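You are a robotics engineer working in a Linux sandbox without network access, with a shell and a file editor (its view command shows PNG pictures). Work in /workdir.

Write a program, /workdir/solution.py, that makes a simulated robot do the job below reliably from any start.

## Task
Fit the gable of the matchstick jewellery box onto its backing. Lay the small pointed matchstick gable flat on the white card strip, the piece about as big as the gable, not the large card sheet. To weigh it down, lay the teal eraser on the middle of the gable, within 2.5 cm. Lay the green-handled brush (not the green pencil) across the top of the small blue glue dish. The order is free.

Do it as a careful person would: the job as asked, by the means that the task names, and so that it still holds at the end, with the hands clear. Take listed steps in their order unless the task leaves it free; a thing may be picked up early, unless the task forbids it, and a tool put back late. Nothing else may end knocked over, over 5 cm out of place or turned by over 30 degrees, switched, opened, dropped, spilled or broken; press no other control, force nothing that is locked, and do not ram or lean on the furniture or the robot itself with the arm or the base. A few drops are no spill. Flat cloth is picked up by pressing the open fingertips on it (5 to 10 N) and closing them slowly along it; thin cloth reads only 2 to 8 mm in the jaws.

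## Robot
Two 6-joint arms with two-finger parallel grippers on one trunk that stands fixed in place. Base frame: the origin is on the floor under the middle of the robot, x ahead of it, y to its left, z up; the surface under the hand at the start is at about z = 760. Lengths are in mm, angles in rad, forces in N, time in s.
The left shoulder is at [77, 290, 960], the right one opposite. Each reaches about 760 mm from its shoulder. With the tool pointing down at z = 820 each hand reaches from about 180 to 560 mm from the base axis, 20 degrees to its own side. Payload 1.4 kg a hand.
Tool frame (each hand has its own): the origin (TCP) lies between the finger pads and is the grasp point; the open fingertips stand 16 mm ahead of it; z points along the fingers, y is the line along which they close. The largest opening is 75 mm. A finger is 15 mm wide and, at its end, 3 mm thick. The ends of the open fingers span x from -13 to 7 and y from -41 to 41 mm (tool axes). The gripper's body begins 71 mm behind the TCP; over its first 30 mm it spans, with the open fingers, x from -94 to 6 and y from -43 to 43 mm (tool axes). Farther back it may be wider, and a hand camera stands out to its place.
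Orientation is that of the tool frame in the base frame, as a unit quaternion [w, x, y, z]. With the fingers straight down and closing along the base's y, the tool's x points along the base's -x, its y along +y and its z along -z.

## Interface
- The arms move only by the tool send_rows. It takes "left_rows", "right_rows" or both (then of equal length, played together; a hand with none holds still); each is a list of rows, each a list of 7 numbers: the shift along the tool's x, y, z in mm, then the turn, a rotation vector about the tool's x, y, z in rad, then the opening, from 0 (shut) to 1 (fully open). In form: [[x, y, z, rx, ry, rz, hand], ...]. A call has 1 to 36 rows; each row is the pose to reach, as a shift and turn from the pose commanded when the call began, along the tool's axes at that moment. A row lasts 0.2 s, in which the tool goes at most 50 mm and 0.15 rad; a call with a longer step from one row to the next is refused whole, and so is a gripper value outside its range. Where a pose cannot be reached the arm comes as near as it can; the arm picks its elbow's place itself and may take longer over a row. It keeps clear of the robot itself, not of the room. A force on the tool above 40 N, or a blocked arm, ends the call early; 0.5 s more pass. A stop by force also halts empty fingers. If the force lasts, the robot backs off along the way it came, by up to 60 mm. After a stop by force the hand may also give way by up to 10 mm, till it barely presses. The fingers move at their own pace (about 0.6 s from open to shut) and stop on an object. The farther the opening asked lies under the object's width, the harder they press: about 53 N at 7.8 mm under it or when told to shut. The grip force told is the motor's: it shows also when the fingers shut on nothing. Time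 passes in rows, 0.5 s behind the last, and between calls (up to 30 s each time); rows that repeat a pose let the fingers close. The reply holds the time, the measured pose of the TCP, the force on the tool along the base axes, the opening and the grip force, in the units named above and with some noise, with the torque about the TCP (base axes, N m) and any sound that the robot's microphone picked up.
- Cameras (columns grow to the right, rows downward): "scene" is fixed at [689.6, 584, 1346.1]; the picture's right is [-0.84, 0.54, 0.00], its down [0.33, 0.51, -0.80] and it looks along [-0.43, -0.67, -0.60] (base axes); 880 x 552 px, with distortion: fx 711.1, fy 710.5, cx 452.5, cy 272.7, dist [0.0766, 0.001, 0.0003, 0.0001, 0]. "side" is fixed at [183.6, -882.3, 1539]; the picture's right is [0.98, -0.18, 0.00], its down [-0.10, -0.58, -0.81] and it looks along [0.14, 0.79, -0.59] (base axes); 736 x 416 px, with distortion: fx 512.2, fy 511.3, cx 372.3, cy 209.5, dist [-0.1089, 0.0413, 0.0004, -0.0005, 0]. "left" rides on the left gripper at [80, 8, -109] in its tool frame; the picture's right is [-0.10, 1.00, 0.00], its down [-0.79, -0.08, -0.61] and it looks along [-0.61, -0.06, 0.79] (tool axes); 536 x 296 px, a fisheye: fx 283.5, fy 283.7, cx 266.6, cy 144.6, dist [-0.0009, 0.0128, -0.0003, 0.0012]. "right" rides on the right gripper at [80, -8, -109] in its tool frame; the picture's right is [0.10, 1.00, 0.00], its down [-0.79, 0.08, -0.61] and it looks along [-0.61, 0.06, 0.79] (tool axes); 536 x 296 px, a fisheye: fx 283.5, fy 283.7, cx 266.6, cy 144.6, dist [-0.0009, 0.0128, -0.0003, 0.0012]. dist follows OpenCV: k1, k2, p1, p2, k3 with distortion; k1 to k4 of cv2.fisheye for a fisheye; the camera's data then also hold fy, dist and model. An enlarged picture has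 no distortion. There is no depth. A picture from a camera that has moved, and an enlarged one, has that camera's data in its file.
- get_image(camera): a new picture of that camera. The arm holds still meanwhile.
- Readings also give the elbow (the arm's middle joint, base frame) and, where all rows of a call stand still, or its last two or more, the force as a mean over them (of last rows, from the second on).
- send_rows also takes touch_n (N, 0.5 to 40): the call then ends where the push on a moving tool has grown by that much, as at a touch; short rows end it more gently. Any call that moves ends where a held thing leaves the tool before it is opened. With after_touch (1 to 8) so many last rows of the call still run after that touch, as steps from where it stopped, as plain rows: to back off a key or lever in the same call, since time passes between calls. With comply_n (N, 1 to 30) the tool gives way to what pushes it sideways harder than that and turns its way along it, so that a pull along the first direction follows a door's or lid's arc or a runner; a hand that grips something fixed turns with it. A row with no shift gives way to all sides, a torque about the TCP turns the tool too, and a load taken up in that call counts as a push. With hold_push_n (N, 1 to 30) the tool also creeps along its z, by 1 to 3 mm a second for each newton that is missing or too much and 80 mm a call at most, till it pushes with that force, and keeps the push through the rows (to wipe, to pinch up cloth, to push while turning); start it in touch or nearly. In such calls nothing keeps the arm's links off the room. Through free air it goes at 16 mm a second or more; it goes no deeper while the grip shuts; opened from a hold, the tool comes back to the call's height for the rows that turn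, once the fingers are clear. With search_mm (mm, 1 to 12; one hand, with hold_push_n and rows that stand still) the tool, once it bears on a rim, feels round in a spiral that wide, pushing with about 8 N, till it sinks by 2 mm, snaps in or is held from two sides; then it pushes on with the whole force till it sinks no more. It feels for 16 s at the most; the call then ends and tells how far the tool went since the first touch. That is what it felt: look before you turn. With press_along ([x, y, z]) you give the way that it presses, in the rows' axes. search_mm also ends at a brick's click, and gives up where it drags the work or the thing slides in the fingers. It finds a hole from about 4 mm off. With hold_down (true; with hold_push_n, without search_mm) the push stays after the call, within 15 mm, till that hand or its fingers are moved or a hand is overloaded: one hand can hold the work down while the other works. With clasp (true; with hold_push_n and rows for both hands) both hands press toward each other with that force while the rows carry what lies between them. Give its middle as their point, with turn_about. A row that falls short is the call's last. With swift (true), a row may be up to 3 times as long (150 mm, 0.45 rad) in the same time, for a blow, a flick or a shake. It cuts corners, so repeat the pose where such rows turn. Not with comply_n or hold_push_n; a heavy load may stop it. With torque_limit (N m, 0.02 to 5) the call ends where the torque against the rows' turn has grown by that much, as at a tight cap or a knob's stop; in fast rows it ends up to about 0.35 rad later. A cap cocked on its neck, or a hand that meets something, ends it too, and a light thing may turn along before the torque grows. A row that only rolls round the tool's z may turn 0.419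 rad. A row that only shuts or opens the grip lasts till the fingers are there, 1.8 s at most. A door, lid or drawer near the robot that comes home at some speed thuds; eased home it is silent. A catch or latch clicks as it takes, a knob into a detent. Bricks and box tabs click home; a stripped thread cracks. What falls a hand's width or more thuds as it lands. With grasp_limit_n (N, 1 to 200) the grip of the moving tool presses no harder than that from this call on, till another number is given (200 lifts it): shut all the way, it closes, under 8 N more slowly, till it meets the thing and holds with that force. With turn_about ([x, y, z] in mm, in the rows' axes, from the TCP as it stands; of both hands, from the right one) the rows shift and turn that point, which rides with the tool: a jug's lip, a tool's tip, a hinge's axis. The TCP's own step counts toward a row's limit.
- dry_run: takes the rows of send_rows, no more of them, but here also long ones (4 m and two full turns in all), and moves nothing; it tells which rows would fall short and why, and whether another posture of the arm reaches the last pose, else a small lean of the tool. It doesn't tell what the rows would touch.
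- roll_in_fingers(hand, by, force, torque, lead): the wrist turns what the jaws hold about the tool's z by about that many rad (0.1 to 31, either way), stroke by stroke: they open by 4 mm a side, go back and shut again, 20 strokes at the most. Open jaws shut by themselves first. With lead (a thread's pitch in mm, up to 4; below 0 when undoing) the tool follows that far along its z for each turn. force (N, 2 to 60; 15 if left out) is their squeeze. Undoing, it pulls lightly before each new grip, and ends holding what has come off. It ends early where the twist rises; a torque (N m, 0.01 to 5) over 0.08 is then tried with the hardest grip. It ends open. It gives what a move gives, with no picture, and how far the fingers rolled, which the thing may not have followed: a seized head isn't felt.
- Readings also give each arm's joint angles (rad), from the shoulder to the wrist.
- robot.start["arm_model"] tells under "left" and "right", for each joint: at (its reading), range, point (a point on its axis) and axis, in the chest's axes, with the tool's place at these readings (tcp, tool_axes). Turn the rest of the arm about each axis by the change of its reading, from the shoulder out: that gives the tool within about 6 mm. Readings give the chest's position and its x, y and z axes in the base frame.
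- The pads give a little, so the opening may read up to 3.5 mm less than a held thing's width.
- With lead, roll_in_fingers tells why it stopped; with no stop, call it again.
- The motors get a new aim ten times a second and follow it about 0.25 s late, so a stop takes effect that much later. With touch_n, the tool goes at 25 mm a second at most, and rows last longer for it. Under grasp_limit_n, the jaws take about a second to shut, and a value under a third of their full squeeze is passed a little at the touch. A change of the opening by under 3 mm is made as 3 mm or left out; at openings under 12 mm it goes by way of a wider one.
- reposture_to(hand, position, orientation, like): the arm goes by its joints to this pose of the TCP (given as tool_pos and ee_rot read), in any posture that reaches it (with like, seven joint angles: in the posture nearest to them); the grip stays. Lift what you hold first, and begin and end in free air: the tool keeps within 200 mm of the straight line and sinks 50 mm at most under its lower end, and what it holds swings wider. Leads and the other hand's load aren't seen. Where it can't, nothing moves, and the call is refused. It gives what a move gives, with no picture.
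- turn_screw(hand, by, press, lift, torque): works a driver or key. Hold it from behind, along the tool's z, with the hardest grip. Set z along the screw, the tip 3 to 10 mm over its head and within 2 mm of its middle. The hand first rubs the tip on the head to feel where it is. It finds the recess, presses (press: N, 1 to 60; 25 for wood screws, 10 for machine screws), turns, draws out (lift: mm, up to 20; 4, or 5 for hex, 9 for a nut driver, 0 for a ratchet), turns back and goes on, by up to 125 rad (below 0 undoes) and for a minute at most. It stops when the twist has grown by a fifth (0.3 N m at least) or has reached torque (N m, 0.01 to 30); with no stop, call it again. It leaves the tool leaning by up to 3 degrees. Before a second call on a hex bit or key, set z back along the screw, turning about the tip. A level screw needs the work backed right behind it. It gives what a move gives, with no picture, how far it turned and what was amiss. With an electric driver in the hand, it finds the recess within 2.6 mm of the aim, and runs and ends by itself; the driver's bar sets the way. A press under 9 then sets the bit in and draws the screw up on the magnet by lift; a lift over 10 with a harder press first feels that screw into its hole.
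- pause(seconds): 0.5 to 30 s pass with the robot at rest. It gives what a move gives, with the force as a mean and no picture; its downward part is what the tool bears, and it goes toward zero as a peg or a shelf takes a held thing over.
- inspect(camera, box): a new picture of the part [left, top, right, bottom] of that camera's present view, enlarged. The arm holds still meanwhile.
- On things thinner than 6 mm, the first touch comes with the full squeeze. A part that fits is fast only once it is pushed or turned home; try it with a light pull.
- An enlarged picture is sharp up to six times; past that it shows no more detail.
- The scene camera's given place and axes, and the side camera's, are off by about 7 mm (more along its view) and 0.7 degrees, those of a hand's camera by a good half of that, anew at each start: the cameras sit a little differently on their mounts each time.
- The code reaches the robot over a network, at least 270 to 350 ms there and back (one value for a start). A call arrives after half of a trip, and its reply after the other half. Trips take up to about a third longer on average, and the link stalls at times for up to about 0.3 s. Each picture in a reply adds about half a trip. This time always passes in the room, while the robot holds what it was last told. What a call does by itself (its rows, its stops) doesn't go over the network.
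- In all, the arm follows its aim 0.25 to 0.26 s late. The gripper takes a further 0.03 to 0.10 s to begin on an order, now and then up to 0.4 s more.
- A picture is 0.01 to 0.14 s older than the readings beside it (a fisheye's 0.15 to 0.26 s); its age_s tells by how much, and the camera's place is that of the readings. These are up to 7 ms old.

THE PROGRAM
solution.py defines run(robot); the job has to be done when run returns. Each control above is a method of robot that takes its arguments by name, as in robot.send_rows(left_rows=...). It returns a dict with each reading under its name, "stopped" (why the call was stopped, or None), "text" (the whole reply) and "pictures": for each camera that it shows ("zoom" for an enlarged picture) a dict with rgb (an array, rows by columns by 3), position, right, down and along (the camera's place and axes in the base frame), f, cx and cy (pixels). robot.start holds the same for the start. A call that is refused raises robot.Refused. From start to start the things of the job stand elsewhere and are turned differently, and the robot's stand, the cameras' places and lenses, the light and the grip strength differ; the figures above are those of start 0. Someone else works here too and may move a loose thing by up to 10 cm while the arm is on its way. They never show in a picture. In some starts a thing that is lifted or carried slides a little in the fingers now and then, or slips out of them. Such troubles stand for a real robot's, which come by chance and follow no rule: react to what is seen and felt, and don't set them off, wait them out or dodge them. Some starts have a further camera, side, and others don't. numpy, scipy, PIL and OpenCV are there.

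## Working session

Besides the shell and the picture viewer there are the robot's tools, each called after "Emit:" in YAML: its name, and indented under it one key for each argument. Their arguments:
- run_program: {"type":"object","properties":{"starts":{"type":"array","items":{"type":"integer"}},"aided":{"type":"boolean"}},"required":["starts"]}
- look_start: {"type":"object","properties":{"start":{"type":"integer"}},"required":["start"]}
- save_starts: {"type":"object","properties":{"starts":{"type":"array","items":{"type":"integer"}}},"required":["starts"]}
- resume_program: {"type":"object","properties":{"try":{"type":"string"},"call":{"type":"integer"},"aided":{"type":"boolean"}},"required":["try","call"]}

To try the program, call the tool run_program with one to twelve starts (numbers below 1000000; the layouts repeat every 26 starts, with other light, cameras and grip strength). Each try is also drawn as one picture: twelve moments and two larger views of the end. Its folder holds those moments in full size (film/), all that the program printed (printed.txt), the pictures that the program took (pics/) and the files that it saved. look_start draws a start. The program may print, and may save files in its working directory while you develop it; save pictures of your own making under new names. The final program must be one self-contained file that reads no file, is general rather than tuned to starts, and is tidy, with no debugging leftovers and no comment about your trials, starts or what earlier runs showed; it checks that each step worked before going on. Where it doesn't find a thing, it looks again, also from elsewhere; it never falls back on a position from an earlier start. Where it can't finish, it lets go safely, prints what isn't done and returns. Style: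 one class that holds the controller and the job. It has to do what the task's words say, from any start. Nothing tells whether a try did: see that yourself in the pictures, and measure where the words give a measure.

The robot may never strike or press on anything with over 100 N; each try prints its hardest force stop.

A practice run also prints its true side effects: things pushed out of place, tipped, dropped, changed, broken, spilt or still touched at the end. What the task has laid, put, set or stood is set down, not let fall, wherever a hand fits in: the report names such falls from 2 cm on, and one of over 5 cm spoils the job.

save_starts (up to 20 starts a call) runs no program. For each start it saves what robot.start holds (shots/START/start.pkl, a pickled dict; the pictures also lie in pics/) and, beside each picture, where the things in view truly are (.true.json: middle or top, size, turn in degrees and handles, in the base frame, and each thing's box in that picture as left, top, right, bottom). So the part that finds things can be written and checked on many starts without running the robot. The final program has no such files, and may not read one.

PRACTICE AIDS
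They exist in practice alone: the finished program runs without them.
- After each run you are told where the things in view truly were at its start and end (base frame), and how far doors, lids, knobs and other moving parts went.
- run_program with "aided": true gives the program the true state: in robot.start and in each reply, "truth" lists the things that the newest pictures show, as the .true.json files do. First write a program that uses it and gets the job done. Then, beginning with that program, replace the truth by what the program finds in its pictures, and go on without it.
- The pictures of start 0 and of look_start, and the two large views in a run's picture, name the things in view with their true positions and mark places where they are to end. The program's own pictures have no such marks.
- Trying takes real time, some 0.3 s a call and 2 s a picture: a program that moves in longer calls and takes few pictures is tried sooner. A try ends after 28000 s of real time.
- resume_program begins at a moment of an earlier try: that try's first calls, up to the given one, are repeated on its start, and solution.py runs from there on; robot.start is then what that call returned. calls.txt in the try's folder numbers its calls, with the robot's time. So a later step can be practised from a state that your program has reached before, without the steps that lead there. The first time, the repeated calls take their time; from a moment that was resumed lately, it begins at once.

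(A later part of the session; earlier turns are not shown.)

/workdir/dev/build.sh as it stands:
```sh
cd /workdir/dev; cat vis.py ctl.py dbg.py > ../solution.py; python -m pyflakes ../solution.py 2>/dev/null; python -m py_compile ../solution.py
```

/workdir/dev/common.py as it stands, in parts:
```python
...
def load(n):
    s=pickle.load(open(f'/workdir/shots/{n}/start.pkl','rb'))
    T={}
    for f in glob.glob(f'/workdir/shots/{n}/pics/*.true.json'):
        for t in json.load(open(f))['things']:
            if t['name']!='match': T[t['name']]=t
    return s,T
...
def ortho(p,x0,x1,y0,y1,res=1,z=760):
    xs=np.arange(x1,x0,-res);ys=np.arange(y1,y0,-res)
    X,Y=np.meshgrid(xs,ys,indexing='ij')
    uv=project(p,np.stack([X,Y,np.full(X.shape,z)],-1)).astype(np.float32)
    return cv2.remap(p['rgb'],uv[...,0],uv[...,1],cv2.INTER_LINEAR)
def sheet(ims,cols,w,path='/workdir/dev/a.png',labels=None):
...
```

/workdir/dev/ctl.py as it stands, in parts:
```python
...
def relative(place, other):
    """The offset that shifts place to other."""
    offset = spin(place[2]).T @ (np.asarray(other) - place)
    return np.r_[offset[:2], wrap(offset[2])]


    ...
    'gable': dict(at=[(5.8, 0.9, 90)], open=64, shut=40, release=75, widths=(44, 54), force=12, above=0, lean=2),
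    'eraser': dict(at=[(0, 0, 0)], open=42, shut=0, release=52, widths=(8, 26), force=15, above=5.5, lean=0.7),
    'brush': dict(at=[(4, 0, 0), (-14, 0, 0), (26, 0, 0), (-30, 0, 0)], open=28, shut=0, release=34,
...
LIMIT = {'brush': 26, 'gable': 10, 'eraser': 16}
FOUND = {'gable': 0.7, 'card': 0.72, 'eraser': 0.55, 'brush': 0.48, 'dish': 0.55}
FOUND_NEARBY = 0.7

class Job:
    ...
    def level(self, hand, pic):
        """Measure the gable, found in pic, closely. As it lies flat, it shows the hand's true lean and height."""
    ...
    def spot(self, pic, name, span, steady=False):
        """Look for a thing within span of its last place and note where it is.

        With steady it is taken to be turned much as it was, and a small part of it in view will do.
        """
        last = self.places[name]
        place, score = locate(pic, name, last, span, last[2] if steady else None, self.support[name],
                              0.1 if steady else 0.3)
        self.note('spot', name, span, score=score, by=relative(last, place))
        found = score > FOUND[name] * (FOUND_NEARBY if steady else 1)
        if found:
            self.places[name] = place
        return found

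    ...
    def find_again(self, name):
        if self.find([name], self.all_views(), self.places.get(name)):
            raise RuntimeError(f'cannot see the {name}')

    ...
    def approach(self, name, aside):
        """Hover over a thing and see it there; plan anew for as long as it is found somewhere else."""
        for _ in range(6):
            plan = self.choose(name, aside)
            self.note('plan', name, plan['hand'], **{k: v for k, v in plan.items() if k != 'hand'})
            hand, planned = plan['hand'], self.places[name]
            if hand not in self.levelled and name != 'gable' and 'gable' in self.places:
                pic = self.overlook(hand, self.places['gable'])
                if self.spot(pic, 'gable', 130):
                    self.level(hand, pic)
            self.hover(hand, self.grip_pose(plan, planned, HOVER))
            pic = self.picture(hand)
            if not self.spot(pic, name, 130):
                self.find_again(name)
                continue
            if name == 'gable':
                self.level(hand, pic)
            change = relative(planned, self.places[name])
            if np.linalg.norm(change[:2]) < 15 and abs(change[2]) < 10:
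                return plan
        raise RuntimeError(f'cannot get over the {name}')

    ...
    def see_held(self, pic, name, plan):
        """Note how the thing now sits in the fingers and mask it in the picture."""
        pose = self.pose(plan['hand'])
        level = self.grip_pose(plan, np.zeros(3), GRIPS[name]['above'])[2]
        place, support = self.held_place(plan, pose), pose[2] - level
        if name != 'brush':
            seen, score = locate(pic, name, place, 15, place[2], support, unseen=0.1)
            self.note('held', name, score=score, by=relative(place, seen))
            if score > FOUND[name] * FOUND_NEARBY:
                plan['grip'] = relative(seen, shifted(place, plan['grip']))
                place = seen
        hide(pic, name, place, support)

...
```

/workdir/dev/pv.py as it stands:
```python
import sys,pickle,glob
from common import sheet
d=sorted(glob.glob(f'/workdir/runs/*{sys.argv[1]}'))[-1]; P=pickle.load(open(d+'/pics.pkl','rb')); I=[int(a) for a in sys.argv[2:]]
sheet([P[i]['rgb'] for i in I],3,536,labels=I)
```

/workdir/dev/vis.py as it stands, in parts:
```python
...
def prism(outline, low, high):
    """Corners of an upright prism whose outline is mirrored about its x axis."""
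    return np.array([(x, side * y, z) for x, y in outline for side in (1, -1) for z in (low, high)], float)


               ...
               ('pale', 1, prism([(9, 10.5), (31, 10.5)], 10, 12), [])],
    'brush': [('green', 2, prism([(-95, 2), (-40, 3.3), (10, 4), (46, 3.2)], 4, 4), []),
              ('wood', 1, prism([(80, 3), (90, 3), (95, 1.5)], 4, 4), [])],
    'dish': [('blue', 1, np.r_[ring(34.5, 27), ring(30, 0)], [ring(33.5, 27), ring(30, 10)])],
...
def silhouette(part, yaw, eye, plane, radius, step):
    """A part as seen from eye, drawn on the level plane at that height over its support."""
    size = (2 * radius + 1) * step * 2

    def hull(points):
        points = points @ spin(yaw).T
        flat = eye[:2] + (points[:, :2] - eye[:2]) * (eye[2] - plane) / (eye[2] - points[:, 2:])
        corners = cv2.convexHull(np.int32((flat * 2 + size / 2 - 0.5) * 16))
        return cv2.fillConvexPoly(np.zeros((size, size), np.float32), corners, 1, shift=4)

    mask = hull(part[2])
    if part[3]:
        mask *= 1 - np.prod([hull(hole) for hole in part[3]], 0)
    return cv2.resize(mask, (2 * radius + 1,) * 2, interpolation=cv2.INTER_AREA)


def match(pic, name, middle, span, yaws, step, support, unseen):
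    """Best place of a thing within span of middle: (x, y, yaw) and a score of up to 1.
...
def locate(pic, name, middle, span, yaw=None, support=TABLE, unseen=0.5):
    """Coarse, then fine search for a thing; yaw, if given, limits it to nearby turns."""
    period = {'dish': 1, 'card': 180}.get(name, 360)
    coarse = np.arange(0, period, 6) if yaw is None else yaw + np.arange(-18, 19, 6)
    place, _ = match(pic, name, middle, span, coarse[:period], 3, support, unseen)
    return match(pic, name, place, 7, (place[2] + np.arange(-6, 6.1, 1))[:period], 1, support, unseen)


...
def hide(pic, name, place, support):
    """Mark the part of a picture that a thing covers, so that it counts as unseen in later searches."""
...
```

View /workdir/dev/a.png

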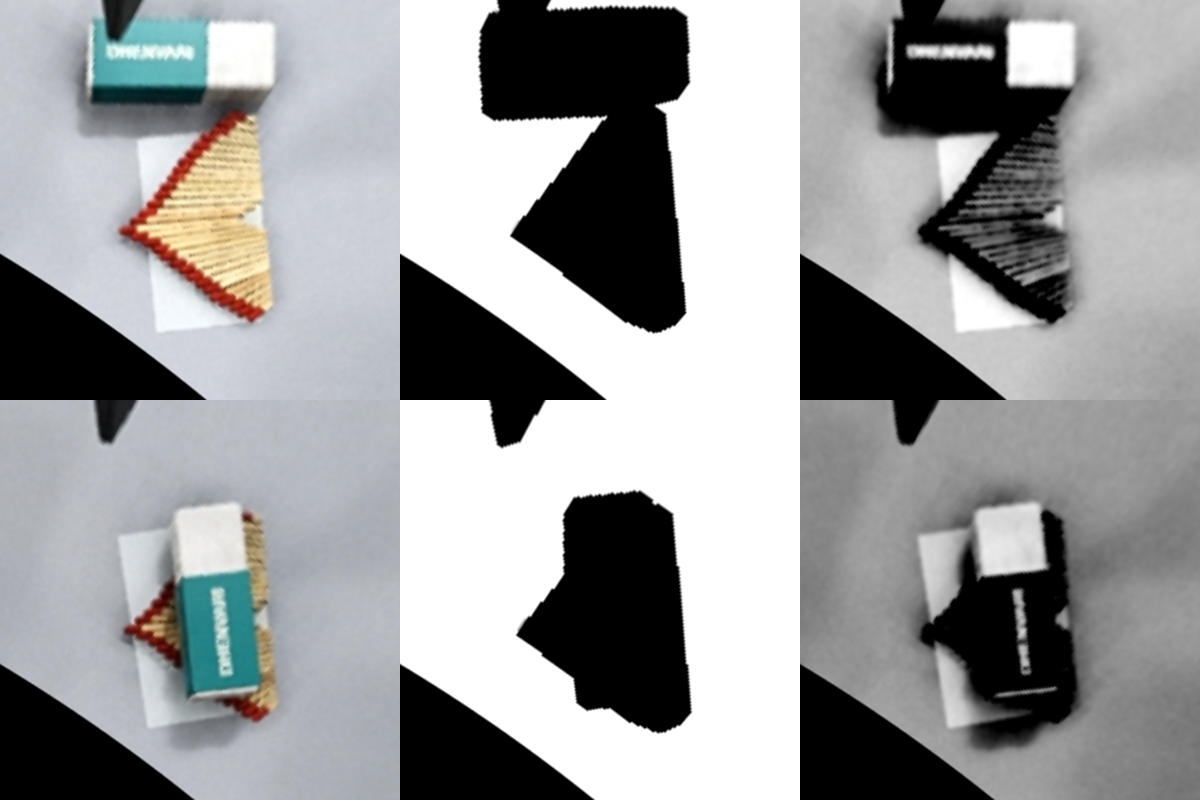

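```bash
cd /workdir/runs/011_start11; awk '$1>=186 && $1<=240' moves.txt | cut -c1-130; cd /workdir/dev; python pv.py 011_start11 7 8 9 12 13 14 36 37 39
```

```text
186 l z80 miss [2.6 3.  4.6 0.5 0.9 0.1] F [-5.8  2.6 -0.4] q [ 499  745 1274 1140 1503  -26]
188 l z80 miss [-0.1 -0.9  0.8 -0.4 -0.1  0.1] F [-3.7  1.5  0.3] q [ 511  766 1255 1154 1503  -30]
192 l z65 miss [-1.5 -0.9 -1.2  0.4 -0.3 -0.1] F [ 1.9 -1.8  1.6] q [  517   834  1190  1147  1501 -1066]
194 l z30 miss [ 2.1 -2.   3.9 -0.7  0.   0.3] F [ 0.4 -0.8  0.9] q [  506   885  1220  1056  1503 -1079]
195 l z30 miss [-0.9  0.4 -2.2 -0.4  0.2 -0.3] F [-3.3  1.1  0.9] q [  501   887  1243  1040  1496 -1077]
197 l z20 miss [ 0.1 -1.1 -0.1 -0.1  0.2  0. ] F [ 4.  -3.7  0.2] q [  499   899  1251  1016  1496 -1059]
200 l z6 miss [-0.2 -0.9  2.6  0.1  0.   0. ] F [-1.8  0.5  2. ] q [  497   915  1274   976  1499 -1054]
202 l z6 miss [-0.2 -1.   0.4  0.   0.2  0.2] F [ 0.1 -0.9  2. ] q [  497   916  1281   965  1499 -1054]
207 l z30 miss [ -4.7   3.  -11.9   0.   -0.7  -1.1] F [ 1.5 -0.6 -2.8] q [  496   904  1258  1037  1499 -1052]
208 l z30 miss [ 0.7 -0.2  0.9  0.2  0.   0. ] F [-1.4  0.7 -2.4] q [  496   887  1234  1054  1499 -1051]
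217 l z30 miss [-4.5  2.7 -7.6 -0.1 -0.9  0.9] F [ 0.3  0.7 -0.9] q [ 426  869 1325 1004 1508  546]
217 l z30 miss [-4.5  2.7 -7.6 -0.1 -0.9  0.9] F [ 0.3  0.7 -0.9] q [ 426  869 1325 1004 1508  546]
217 l z30 miss [-4.5  2.7 -7.6 -0.1 -0.9  0.9] F [ 0.3  0.7 -0.9] q [ 426  869 1325 1004 1508  546]
218 l z30 miss [-2.2  1.7 -3.7  0.  -0.5  0.5] F [ 1.1 -0.3 -2.5] q [ 426  862 1321 1004 1506  546]
220 l z30 miss [ 0.6  1.   0.4  0.1  0.2 -0.1] F [ 1.2 -1.5 -2.4] q [ 424  850 1321 1002 1503  546]
222 l z30 miss [ 5.4  0.8  1.7  0.2  0.7 -0.4] F [ 5.8 -1.5 -1.3] q [ 442  785 1431  948 1503  569]
223 l z30 miss [ 1.3 -2.3  1.5  0.2  0.2 -0.2] F [ 3.7 -1.4 -0.8] q [ 454  785 1435  951 1503  578]
224 l z30 miss [-1.1 -1.1  0.3  0.1 -0.1  0. ] F [ 3.  -0.9 -1.3] q [ 454  785 1442  953 1504  578]
226 l z17 miss [ 2.  -1.3  8.2  0.2  0.7 -0.4] F [ 0.9 -0.8  1.3] q [ 450  787 1457  920 1504  578]
227 l z17 miss [ 0.5 -0.5  1.6  0.1  0.3 -0.3] F [-0.7 -0.3  1.5] q [ 450  799 1466  906 1503  572]
230 l z9 miss [-0.2  0.5  0.3 -0.1  0.  -0.1] F [0.7 0.2 2.1] q [ 452  820 1468  888 1503  571]
239 l z65 miss [ -5.4   2.1 -15.8   0.1  -1.8   1.2] F [ 0.1  0.2 -2.2] q [ 454  770 1393 1045 1499  571]
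240 l z65 miss [-1.6  1.1  0.1  0.  -0.2  0.2] F [ 0.9  0.5 -1.8] q [ 452  731 1389 1054 1499  569]
```

View /workdir/dev/a.png

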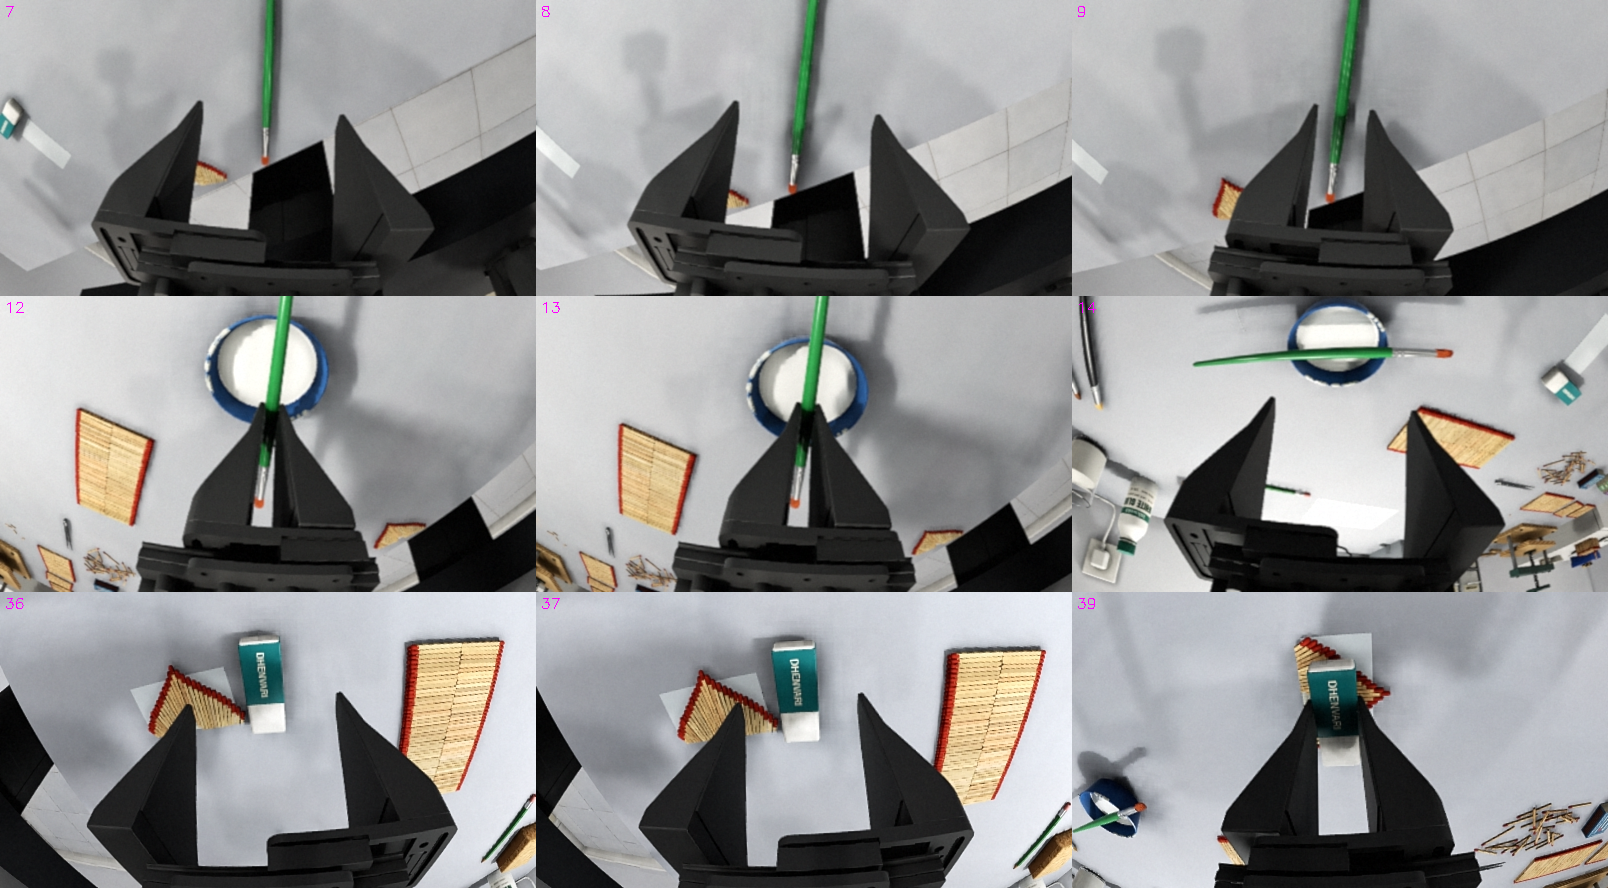

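```bash
cd /workdir/dev; cat > t1.py <<'E'
import pickle,numpy as np,cv2,time
from vis import *
np.set_printoptions(suppress=True,precision=2)
P=pickle.load(open('/workdir/runs/011_start11/pics.pkl','rb'))
for i in (7,8,9,10,11):
    p=P[i]
    print(i,locate(p,'brush',[328,-156],15,148,760,0.1), match(p,'brush',[328,-156],20,np.arange(142,155),1,760,0.1))
    print('   ',[round(match(p,'brush',np.array([328,-156])+d*np.array([np.cos(2.58),np.sin(2.58)]),2,[147,148,149],1,760,0.1)[1],2) for d in range(-20,21,4)])
E
python t1.py
```

```text
7 (array([ 319., -151.,  148.]), 0.8018642067909241) (array([ 329, -157,  148]), 0.8120347857475281)
    [0.44, 0.5, 0.61, 0.73, 0.8, 0.81, 0.79, 0.79, 0.8, 0.8, 0.78]
8 (array([ 316., -147.,  148.]), 0.8112585544586182) (array([ 327, -154,  148]), 0.8321103453636169)
    [0.58, 0.61, 0.64, 0.7, 0.79, 0.83, 0.83, 0.78, 0.81, 0.81, 0.8]
9 (array([ 317., -147.,  148.]), 0.8095948100090027) (array([ 317, -147,  148]), 0.8080029487609863)
    [0.44, 0.45, 0.49, 0.59, 0.72, 0.8, 0.81, 0.77, 0.81, 0.81, 0.8]
10 (array([ 328., -153.,  148.]), 0.8094578981399536) (array([ 328, -153,  148]), 0.8093653917312622)
    [0.41, 0.42, 0.45, 0.55, 0.69, 0.78, 0.8, 0.75, 0.77, 0.79, 0.77]
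11 (array([ 317., -148.,  148.]), 0.8141425848007202) (array([ 328, -155,  148]), 0.8219242095947266)
    [0.45, 0.48, 0.57, 0.69, 0.8, 0.82, 0.81, 0.79, 0.81, 0.81, 0.79]
```

```bash
cd /workdir/dev; python - <<'E'
s=open('vis.py').read()
s=s.replace("""    'brush': [('green', 2, prism([(-95, 2), (-40, 3.3), (10, 4), (46, 3.2)], 4, 4), []),
              ('wood', 1, prism""","""    'brush': [('green', 4, prism([(-95, 2), (-40, 3.3), (10, 4), (46, 3.2)], 4, 4), []),
              ('green', 1, prism([(32, 3.5), (46, 3.2)], 4, 4), []),
              ('wood', 2, prism""")
s=s.replace("""    coarse = np.arange(0, period, 6) if yaw is None else yaw + np.arange(-18, 19, 6)
    place, _ = match(pic, name, middle, span, coarse[:period], 3, support, unseen)
""","""    yaws, step = (np.arange(0, period, 6), 3) if yaw is None else (yaw + np.arange(-18, 19, 3), 1.5)
    place, _ = match(pic, name, middle, span, yaws[:period], step, support, unseen)
""")
s=s.replace("size = (2 * radius + 1) * step * 2\n","size = round((2 * radius + 1) * step * 2)\n")
open('vis.py','w').write(s)
E
python t1.py; cat tvis.py; time python tvis.py | tail -12
```

```text
7 (array([ 329.5, -157.5,  148. ]), 0.7527163028717041) (array([ 329, -157,  148]), 0.7525413632392883)
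    [0.43, 0.48, 0.57, 0.68, 0.74, 0.75, 0.74, 0.7, 0.69, 0.66, 0.62]
8 (array([ 326. , -153.5,  148. ]), 0.7703729867935181) (array([ 327, -154,  148]), 0.7771706581115723)
    [0.54, 0.56, 0.59, 0.64, 0.73, 0.78, 0.78, 0.72, 0.73, 0.72, 0.69]
9 (array([ 326.5, -153. ,  148. ]), 0.7562476992607117) (array([ 327, -153,  148]), 0.7505463361740112)
    [0.43, 0.44, 0.48, 0.56, 0.67, 0.75, 0.75, 0.72, 0.7, 0.69, 0.64]
10 (array([ 328., -153.,  148.]), 0.7580036520957947) (array([ 328, -153,  148]), 0.7579167485237122)
    [0.41, 0.41, 0.43, 0.52, 0.64, 0.73, 0.75, 0.69, 0.68, 0.65, 0.6]
11 (array([ 327. , -154.5,  148. ]), 0.7582211494445801) (array([ 328, -155,  148]), 0.7629786729812622)
    [0.44, 0.47, 0.54, 0.65, 0.74, 0.76, 0.75, 0.72, 0.71, 0.69, 0.64]
import os; os.environ['OMP_NUM_THREADS']='1'; os.environ['OPENBLAS_NUM_THREADS']='1'
from common import load,sheet,ortho
from vis import *
import sys,time,pickle
from multiprocessing import Pool
cv2.setNumThreads(1)
np.set_printoptions(suppress=True,precision=2,linewidth=200)
N={'gable':'matchstick gable','card':'card strip','eraser':'eraser','brush':'glue brush','dish':'glue dish'}
def one(a):
    n,c=a; s,T=load(n); p=s['pictures'][c]; out=[]
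    for k,nm in N.items():
        t0=time.time(); q,sc=locate(p,k,[440,0],[270,400]); t=T[nm]
        ty=t.get('yaw',7)+(12 if k=='gable' else 0); per=180 if k=='card' else 360
        out.append((n,c,k,*(q[:2]-t['centre'][:2]),0 if k=='dish' else (q[2]-ty+per/2)%per-per/2,sc,time.time()-t0))
    return out
if __name__=='__main__':
    R=sum(Pool(2).map(one,[(n,c) for n in range(40) for c in('scene','side')]),[])
    pickle.dump(R,open('R.pkl','wb'))
    for c in('scene','side'):
        for k in N:
            r=[x for x in R if x[1]==c and x[2]==k]; v=np.array([x[3:] for x in r]); ok=(np.hypot(v[:,0],v[:,1])<35)&(abs(v[:,2])<15)
            print(c,k,ok.sum(),'mean',v[ok].mean(0),'sd',v[ok].std(0)[:3],'low',np.sort(v[ok,3])[:4],'bad',[(x[0],round(x[6],2),int(np.hypot(x[3],x[4])),int(x[5])) for x,o in zip(r,ok) if not o])
scene gable 40 mean [ 1.5  -0.05  0.25  0.84  0.32] sd [10.72  8.13  0.66] low [0.78 0.78 0.79 0.79] bad []
scene card 39 mean [ 1.26 -0.92 -0.67  0.92  0.08] sd [10.04  8.18  0.52] low [0.76 0.87 0.88 0.88] bad [(34, 0.66, 211, 85)]
scene eraser 40 mean [2.08 0.17 0.8  0.82 0.24] sd [9.44 9.47 0.71] low [0.71 0.72 0.74 0.75] bad []
scene brush 39 mean [ 0.21  0.05 -0.21  0.67  0.55] sd [10.3   7.31  0.56] low [0.55 0.55 0.57 0.57] bad [(17, 0.53, 41, 1)]
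scene dish 39 mean [-0.26 -1.1   0.    0.8   0.01] sd [8.83 6.55 0.  ] low [0.73 0.74 0.74 0.74] bad [(17, 0.79, 37, 0)]
side gable 37 mean [0.35 0.16 0.43 0.76 0.29] sd [5.81 7.84 0.72] low [0.6  0.7  0.72 0.72] bad [(7, 0.6, 588, -149), (15, 0.66, 529, -177), (33, 0.61, 315, 33)]
side card 39 mean [ 0.72 -0.05 -0.56  0.88  0.07] sd [5.5  7.46 0.9 ] low [0.62 0.68 0.74 0.8 ] bad [(39, 0.48, 298, 83)]
side eraser 40 mean [1.3  0.05 0.6  0.74 0.24] sd [5.16 7.99 1.04] low [0.5  0.52 0.52 0.55] bad []
side brush 39 mean [ 1.1  -0.97  0.03  0.6   0.54] sd [6.69 6.9  0.73] low [0.32 0.48 0.49 0.52] bad [(3, 0.32, 68, -1)]
side dish 40 mean [ 0.6  -0.97  0.    0.75  0.01] sd [5.45 7.37 0.  ] low [0.38 0.47 0.6  0.66] bad []
real	0m47.626s
user	1m33.363s
sys	0m0.371s
```

```bash
cd /workdir/dev; cat > t2.py <<'E'
import os; os.environ['OMP_NUM_THREADS']='1'; os.environ['OPENBLAS_NUM_THREADS']='1'
from common import load
from vis import *
from multiprocessing import Pool
cv2.setNumThreads(1)
np.set_printoptions(suppress=True,precision=2,linewidth=200)
N={'gable':'matchstick gable','card':'card strip','eraser':'eraser','brush':'glue brush','dish':'glue dish'}
def one(a):
    n,c=a; s,T=load(n); out=[]
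    for k,nm in N.items():
        p=dict(s['pictures'][c]); t=T[nm]
        q,sc=locate(p,k,t['centre'][:2],45)
        if sc>0.4: hide(p,k,q,760)
        q2,s2=locate(p,k,[440,0],[270,400])
        out.append((n,c,k,sc,s2,q2,np.hypot(*(q2[:2]-q[:2]))))
    return out
if __name__=='__main__':
    R=sum(Pool(2).map(one,[(n,c) for n in range(26) for c in('scene','side','left','right')]),[])
    for c in('scene','side','left','right'):
        for k in N:
            r=sorted([x for x in R if x[1]==c and x[2]==k and x[6]>45],key=lambda x:-x[4])[:3]
            print(c,k,[(x[0],round(x[4],2),x[5].astype(int).tolist()) for x in r])
E
time python t2.py
```

```text
scene gable [(9, 0.7, [566, 65, 234]), (7, 0.67, [570, 102, 138]), (24, 0.66, [568, 118, 138])]
scene card [(21, 0.65, [181, -228, 180]), (8, 0.64, [213, -372, 90]), (2, 0.58, [536, -321, 0])]
scene eraser [(18, 0.24, [656, -344, 345]), (0, 0.22, [652, -333, 338]), (3, 0.21, [712, -371, 167])]
scene brush [(13, 0.53, [715, -70, 92]), (3, 0.26, [714, -309, 259]), (4, 0.24, [622, 406, 166])]
scene dish [(14, 0.41, [613, -294, -6]), (9, 0.39, [607, -345, -6]), (12, 0.38, [623, -397, -6])]
side gable [(15, 0.66, [653, 393, 229]), (19, 0.66, [577, 6, 231]), (3, 0.65, [677, 403, 53])]
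side card [(19, 0.77, [211, -147, 90]), (25, 0.69, [226, 37, 90]), (15, 0.6, [215, 177, 91])]
side eraser [(21, 0.24, [596, -342, 347]), (10, 0.22, [645, -342, 336]), (14, 0.2, [212, -292, 6])]
side brush [(20, 0.32, [699, -248, 75]), (1, 0.28, [631, -406, 45]), (13, 0.26, [710, -245, 77])]
side dish [(24, 0.41, [553, 408, -6]), (9, 0.39, [556, 409, -6]), (25, 0.39, [629, -376, -6])]
left gable [(24, 0.67, [565, 100, 137]), (18, 0.66, [611, 94, 142]), (5, 0.64, [507, 69, 145])]
left card [(23, 0.78, [260, -120, 91]), (1, 0.61, [193, -129, 91]), (13, 0.59, [544, -363, 180])]
left eraser [(23, 0.26, [233, 216, 0]), (1, 0.24, [204, -47, 0]), (25, 0.23, [565, 329, 134])]
left brush [(25, 0.29, [198, -346, 75]), (12, 0.27, [218, -398, 108]), (6, 0.26, [543, 33, 161])]
left dish [(11, 0.35, [552, -385, -6]), (2, 0.33, [569, -301, -6]), (25, 0.33, [588, -289, -6])]
right gable [(17, 0.77, [529, 52, 137]), (0, 0.74, [593, 145, 139]), (19, 0.73, [598, 148, 135])]
right card [(14, 0.6, [227, -43, 91]), (13, 0.57, [473, -318, -6]), (19, 0.56, [513, -349, -6])]
right eraser [(8, 0.23, [438, 328, 334]), (13, 0.22, [176, 246, 360]), (10, 0.22, [560, -108, 322])]
right brush [(5, 0.44, [678, -189, 93]), (21, 0.37, [714, -172, 90]), (12, 0.28, [583, 151, 223])]
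right dish [(8, 0.33, [481, 261, -6]), (17, 0.31, [516, 341, -6]), (20, 0.3, [550, -308, -6])]
real	2m6.520s
user	4m8.704s
sys	0m1.310s
```

```bash
cd /workdir/dev; cat > t1.py <<'E'
from common import load,sheet,ortho
from vis import *
ims=[]
for n,c,x,y in ((19,'side',211,-147),(25,'side',226,37),(23,'left',260,-120),(21,'scene',181,-228),(2,'scene',536,-321),(17,'right',529,52)):
    s,T=load(n); ims.append(ortho(s['pictures'][c],x-80,x+80,y-80,y+80,0.7))
sheet(ims,6,230)
for n in range(26):
    s,T=load(n); print(n,[np.round(T[k]['centre'][:2]).astype(int).tolist() for k in ('matchstick gable','card strip','eraser','glue brush','glue dish')])
E
python t1.py
```

```text
0 [[337, -10], [400, 100], [403, 249], [341, -133], [496, -140]]
1 [[299, -75], [400, 100], [435, 230], [385, -215], [572, -182]]
2 [[282, 0], [400, 150], [463, 304], [424, 28], [562, -172]]
3 [[286, -121], [400, 100], [399, 202], [376, -223], [561, -116]]
4 [[294, -84], [400, 100], [349, 163], [346, -127], [513, -104]]
5 [[247, -120], [350, 50], [351, 211], [348, -218], [528, -178]]
6 [[447, 41], [400, 150], [442, 310], [318, -94], [553, -39]]
7 [[304, -57], [400, 100], [455, 64], [436, -41], [517, -130]]
8 [[299, -88], [400, 50], [459, 188], [350, -208], [619, -259]]
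9 [[280, -32], [400, 100], [484, 5], [451, -115], [536, -236]]
10 [[339, -132], [400, 100], [364, 171], [425, -181], [587, -107]]
11 [[277, -36], [400, 100], [455, 109], [323, -160], [519, -123]]
12 [[447, -52], [400, 50], [361, 116], [332, -205], [595, -216]]
13 [[264, 71], [350, 150], [401, 286], [339, -145], [456, -58]]
14 [[276, 12], [400, 150], [348, 170], [405, -119], [538, -135]]
15 [[347, -39], [400, 100], [480, 249], [330, -100], [515, -112]]
16 [[289, 61], [400, 150], [433, 310], [341, -64], [544, -90]]
17 [[240, 68], [350, 50], [333, 166], [370, -246], [545, -237]]
18 [[301, 118], [400, 100], [418, 265], [454, -54], [529, -181]]
19 [[289, 63], [400, 100], [433, 233], [315, -67], [496, -132]]
20 [[304, 85], [350, 150], [365, 294], [307, -86], [486, -91]]
21 [[268, -24], [350, 100], [409, 141], [364, -251], [506, -135]]
22 [[304, 1], [400, 50], [368, 137], [361, -193], [566, -165]]
23 [[400, -124], [450, 100], [453, 32], [439, -29], [558, -123]]
24 [[293, 46], [400, 100], [387, 250], [360, -123], [582, -135]]
25 [[383, 20], [400, 150], [471, 241], [313, -88], [558, -176]]
```

View /workdir/dev/a.png

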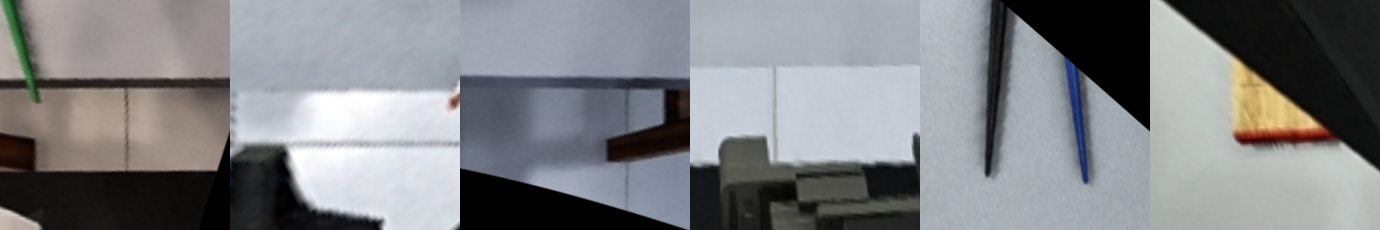

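```bash
cd /workdir/dev; python - <<'E'
s=open('ctl.py').read()
def rep(a,b):
    global s
    assert s.count(a)==1,(s.count(a),a)
    s=s.replace(a,b)
rep("FOUND = {'gable': 0.7, 'card': 0.72, 'eraser': 0.55, 'brush': 0.48, 'dish': 0.55}\nFOUND_NEARBY = 0.7",
    "FOUND = {'gable': 0.72, 'card': 0.8, 'eraser': 0.55, 'brush': 0.47, 'dish': 0.55}\nFOUND_NEARBY = {'gable': 0.45, 'card': 0.6, 'eraser': 0.4, 'brush': 0.4, 'dish': 0.4}")
rep("found = score > FOUND[name] * (FOUND_NEARBY if steady else 1)","found = score > (FOUND_NEARBY if steady else FOUND)[name]")
rep("if score > FOUND[name] * FOUND_NEARBY:","if score > FOUND_NEARBY[name]:")
rep("above=5.5","above=6.5")
rep("""            if not self.spot(pic, name, 130):
                self.find_again(name)
                continue
            if name == 'gable':
                self.level(hand, pic)
            change = relative(planned, self.places[name])
            if np.linalg.norm(change[:2]) < 15 and abs(change[2]) < 10:
                return plan
""","""            if not self.spot(pic, name, 130):
                self.find_again(name)
                continue
            change = relative(planned, self.places[name])
            if np.linalg.norm(change[:2]) < 20 and abs(change[2]) < 10:
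                if name != 'gable' or self.level(hand, pic):
                    return plan
                self.find_again(name)
""")
open('ctl.py','w').write(s)
E
sh build.sh
```

```text
(no output)
```

Emit:
run_program:
  starts: [3,12,13,17]

```text
start 3: the program ran to its end; ended at 261 s after 170 calls; force stops 0; side effects: none; picture: runs/012_start3/film.png
truly, at the start (base frame, mm): matchstick gable middle [286.0, -121.0, 762.0], turned -142.0 degrees; card strip middle [400.0, 100.0, 760.0], its own corners [[364.0, 114.0, 760.0], [368.0, 77.0, 760.0], [436.0, 85.0, 760.0], [432.0, 122.0, 760.0]], 100% lying open; eraser middle [399.0, 202.0, 766.0], turned -90.0 degrees; glue brush middle [376.0, -223.0, 764.0], turned 32.0 degrees; glue dish middle [561.0, -116.0, 773.0], turned 22.0 degrees; match middle [516.0, 301.0, 761.0], turned -66.0 degrees; long matchstick panel middle [588.0, 62.0, 763.0], turned -90.0 degrees; match middle [530.0, 290.0, 761.0], turned -71.0 degrees; varnish brush middle [602.0, -344.0, 766.0], turned -4.0 degrees; match middle [526.0, 306.0, 764.0], turned 33.0 degrees; match middle [556.0, 274.0, 761.0], turned -43.0 degrees; paint brush middle [596.0, -393.0, 765.0], turned 7.0 degrees; match middle [536.0, 318.0, 761.0], turned 113.0 degrees; match middle [521.0, 336.0, 761.0], turned -92.0 degrees; match middle [536.0, 323.0, 764.0], turned 7.0 degrees; match middle [574.0, 290.0, 761.0], turned 106.0 degrees
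truly, at the end (base frame, mm): matchstick gable middle [394.0, 99.0, 762.0], turned -99.0 degrees; card strip middle [402.0, 97.0, 760.0], its own corners [[366.0, 111.0, 760.0], [371.0, 74.0, 760.0], [438.0, 83.0, 760.0], [434.0, 120.0, 760.0]], 100% lying open; eraser middle [400.0, 97.0, 769.0], turned -176.0 degrees; glue brush middle [552.0, -120.0, 790.0], turned 30.0 degrees; glue dish middle [561.0, -116.0, 773.0], turned 22.0 degrees; match middle [516.0, 301.0, 761.0], turned -66.0 degrees; match middle [516.0, 376.0, 761.0], turned -88.0 degrees; match middle [521.0, 336.0, 761.0], turned -92.0 degrees; match middle [526.0, 306.0, 764.0], turned 33.0 degrees; match middle [533.0, 351.0, 761.0], turned -79.0 degrees; match middle [530.0, 290.0, 761.0], turned -71.0 degrees; match middle [536.0, 323.0, 764.0], turned 7.0 degrees; match middle [536.0, 318.0, 761.0], turned 113.0 degrees; match middle [536.0, 365.0, 764.0], turned 65.0 degrees; match middle [535.0, 374.0, 764.0], turned 64.0 degrees; match middle [544.0, 377.0, 761.0], turned 94.0 degrees

start 12: the program ran to its end; ended at 217 s after 140 calls; force stops 0; side effects: none; picture: runs/012_start12/film.png
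truly, at the start (base frame, mm): matchstick gable middle [447.0, -52.0, 762.0], turned 70.0 degrees; card strip middle [400.0, 50.0, 760.0], its own corners [[364.0, 64.0, 760.0], [368.0, 27.0, 760.0], [436.0, 35.0, 760.0], [432.0, 72.0, 760.0]], 100% lying open; eraser middle [361.0, 116.0, 766.0], turned -90.0 degrees; glue brush middle [332.0, -205.0, 764.0], turned 129.0 degrees; glue dish middle [595.0, -216.0, 773.0], turned 170.0 degrees; long matchstick panel middle [588.0, 12.0, 763.0], turned -90.0 degrees; match middle [516.0, 251.0, 761.0], turned -66.0 degrees; match middle [526.0, 256.0, 764.0], turned 33.0 degrees; match middle [521.0, 286.0, 761.0], turned -92.0 degrees; match middle [536.0, 273.0, 764.0], turned 7.0 degrees; match middle [587.0, 224.0, 761.0], turned -114.0 degrees; match middle [578.0, 247.0, 764.0], turned 84.0 degrees; match middle [533.0, 301.0, 761.0], turned -79.0 degrees; match middle [516.0, 326.0, 761.0], turned -88.0 degrees; match middle [563.0, 286.0, 764.0], turned 23.0 degrees; match middle [536.0, 315.0, 764.0], turned 65.0 degrees
truly, at the end (base frame, mm): matchstick gable middle [410.0, 41.0, 762.0], turned 82.0 degrees; card strip middle [404.0, 39.0, 760.0], its own corners [[369.0, 55.0, 760.0], [371.0, 18.0, 760.0], [439.0, 22.0, 760.0], [436.0, 59.0, 760.0]], 100% lying open; eraser middle [406.0, 37.0, 769.0], turned 5.0 degrees; glue brush middle [598.0, -223.0, 790.0], turned 145.0 degrees; glue dish middle [592.0, -218.0, 773.0], turned 168.0 degrees; match middle [516.0, 326.0, 761.0], turned -88.0 degrees; match middle [521.0, 286.0, 761.0], turned -92.0 degrees; match middle [535.0, 324.0, 764.0], turned 64.0 degrees; match middle [516.0, 251.0, 761.0], turned -66.0 degrees; match middle [536.0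, 315.0, 764.0], turned 65.0 degrees; match middle [533.0, 301.0, 761.0], turned -79.0 degrees; match middle [526.0, 256.0, 764.0], turned 33.0 degrees; match middle [544.0, 327.0, 761.0], turned 94.0 degrees; match middle [536.0, 273.0, 764.0], turned 7.0 degrees; matchbox middle [545.0, 395.0, 767.0], turned 8.0 degrees; match middle [536.0, 268.0, 761.0], turned 113.0 degrees
truly, parts that move: blue matchbox tray slides from 0 (shut) to 40 (open) mm: 0 at the start, 0 to 0 on the way, 0 at the end; tweezer leg turns from 0 (shut) to 4 (open) degrees: -0 at the start, -0 to -0 on the way, -0 at the end

start 13: the program ran to its end; ended at 238 s after 147 calls; force stops 0; side effects: none; picture: runs/012_start13/film.png
truly, at the start (base frame, mm): matchstick gable middle [264.0, 71.0, 762.0], turned -19.0 degrees; card strip middle [350.0, 150.0, 760.0], its own corners [[314.0, 164.0, 760.0], [319.0, 127.0, 760.0], [386.0, 135.0, 760.0], [382.0, 172.0, 760.0]], 100% lying open; eraser middle [401.0, 286.0, 766.0], turned -90.0 degrees; glue brush middle [339.0, -145.0, 764.0], turned 57.0 degrees; glue dish middle [456.0, -58.0, 773.0], turned 35.0 degrees; long matchstick panel middle [538.0, 112.0, 763.0], turned -90.0 degrees; match middle [466.0, 351.0, 761.0], turned -66.0 degrees; match middle [480.0, 340.0, 761.0], turned -71.0 degrees; match middle [506.0, 324.0, 761.0], turned -43.0 degrees; match middle [486.0, 368.0, 761.0], turned 113.0 degrees; match middle [486.0, 373.0, 764.0], turned 7.0 degrees; match middle [471.0, 386.0, 761.0], turned -92.0 degrees; match middle [483.0, 401.0, 761.0], turned -79.0 degrees; match middle [502.0, 387.0, 761.0], turned 91.0 degrees; tweezers middle [582.0, 313.0, 764.0], turned 93.0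 degrees; match middle [466.0, 426.0, 761.0], turned -88.0 degrees
truly, at the end (base frame, mm): matchstick gable middle [353.0, 152.0, 762.0], turned 84.0 degrees; card strip middle [350.0, 150.0, 760.0], its own corners [[314.0, 164.0, 760.0], [318.0, 127.0, 760.0], [386.0, 135.0, 760.0], [382.0, 172.0, 760.0]], 100% lying open; eraser middle [347.0, 150.0, 769.0], turned -174.0 degrees; glue brush middle [457.0, -55.0, 790.0], turned 93.0 degrees; glue dish middle [456.0, -58.0, 773.0], turned 35.0 degrees; match middle [466.0, 351.0, 761.0], turned -66.0 degrees; match middle [476.0, 356.0, 764.0], turned 33.0 degrees; match middle [471.0, 386.0, 761.0], turned -92.0 degrees; match middle [480.0, 340.0, 761.0], turned -71.0 degrees; match middle [486.0, 373.0, 764.0], turned 7.0 degrees; match middle [486.0, 368.0, 761.0], turned 113.0 degrees; match middle [466.0, 426.0, 761.0], turned -88.0 degrees; match middle [483.0, 401.0, 761.0], turned -79.0 degrees; match middle [486.0, 415.0, 764.0], turned 65.0 degrees; match middle [485.0, 424.0, 764.0], turned 64.0 degrees; match middle [506.0, 324.0, 761.0], turned -43.0 degrees
brush: the brush is no longer under the hand

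start 17: the program ran to its end; ended at 936 s after 704 calls; force stops 0; side effects: none; picture: runs/012_start17/film.png
truly, at the start (base frame, mm): matchstick gable middle [240.0, 68.0, 762.0], turned -30.0 degrees; card strip middle [350.0, 50.0, 760.0], its own corners [[314.0, 64.0, 760.0], [318.0, 27.0, 760.0], [386.0, 35.0, 760.0], [382.0, 72.0, 760.0]], 100% lying open; eraser middle [333.0, 166.0, 766.0], turned -90.0 degrees; glue brush middle [370.0, -246.0, 764.0], turned -7.0 degrees; glue dish middle [545.0, -237.0, 773.0], turned 9.0 degrees; long matchstick panel middle [538.0, 12.0, 763.0], turned -90.0 degrees; varnish brush middle [552.0, -394.0, 766.0], turned -4.0 degrees; match middle [466.0, 251.0, 761.0], turned -66.0 degrees; match middle [480.0, 240.0, 761.0], turned -71.0 degrees; match middle [476.0, 256.0, 764.0], turned 33.0 degrees; match middle [506.0, 224.0, 761.0], turned -43.0 degrees; match middle [486.0, 268.0, 761.0], turned 113.0 degrees; match middle [471.0, 286.0, 761.0], turned -92.0 degrees; match middle [486.0, 273.0, 764.0], turned 7.0 degrees; paint brush middle [546.0, -443.0, 765.0], turned 7.0 degrees; match middle [524.0, 240.0, 761.0], turned 106.0 degrees
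truly, at the end (base frame, mm): matchstick gable middle [240.0, 68.0, 762.0], turned -30.0 degrees; card strip middle [350.0, 50.0, 760.0], its own corners [[314.0, 64.0, 760.0], [318.0, 27.0, 760.0], [386.0, 35.0, 760.0], [382.0, 72.0, 760.0]], 100% lying open; eraser middle [333.0, 166.0, 766.0], turned -90.0 degrees; glue brush middle [558.0, -234.0, 790.0], turned 4.0 degrees; glue dish middle [545.0, -237.0, 773.0], turned 9.0 degrees; match middle [466.0, 326.0, 761.0], turned -88.0 degrees; match middle [471.0, 286.0, 761.0], turned -92.0 degrees; match middle [485.0, 324.0, 764.0], turned 64.0 degrees; match middle [486.0, 315.0, 764.0], turned 65.0 degrees; match middle [483.0, 301.0, 761.0], turned -79.0 degrees; match middle [466.0, 251.0, 761.0], turned -66.0 degrees; match middle [476.0, 256.0, 764.0], turned 33.0 degrees; match middle [494.0, 327.0, 761.0], turned 94.0 degrees; match middle [486.0, 273.0, 764.0], turned 7.0 degrees; matchbox middle [495.0, 395.0, 767.0], turned 8.0 degrees; match middle [486.0, 268.0, 761.0], turned 113.0 degrees
brush: the brush is no longer under the hand
gable: the gable is not in the fingers
gable: the gable is not in the fingers
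gable: the gable is not in the fingers
gable: the gable is not in the fingers
gable: the gable is not in the fingers
gable: the gable is not in the fingers
gable: the gable is not in the fingers
gable: the gable is not in the fingers
gable: the gable is not in the fingers
gable: the gable is not in the fingers
gable: the gable is not in the fingers
gable: the gable is not in the fingers
gable: the gable is not in the fingers
gable: the gable is not in the fingers
NOT done: the gable on the card.
NOT done: the eraser on the gable.
```

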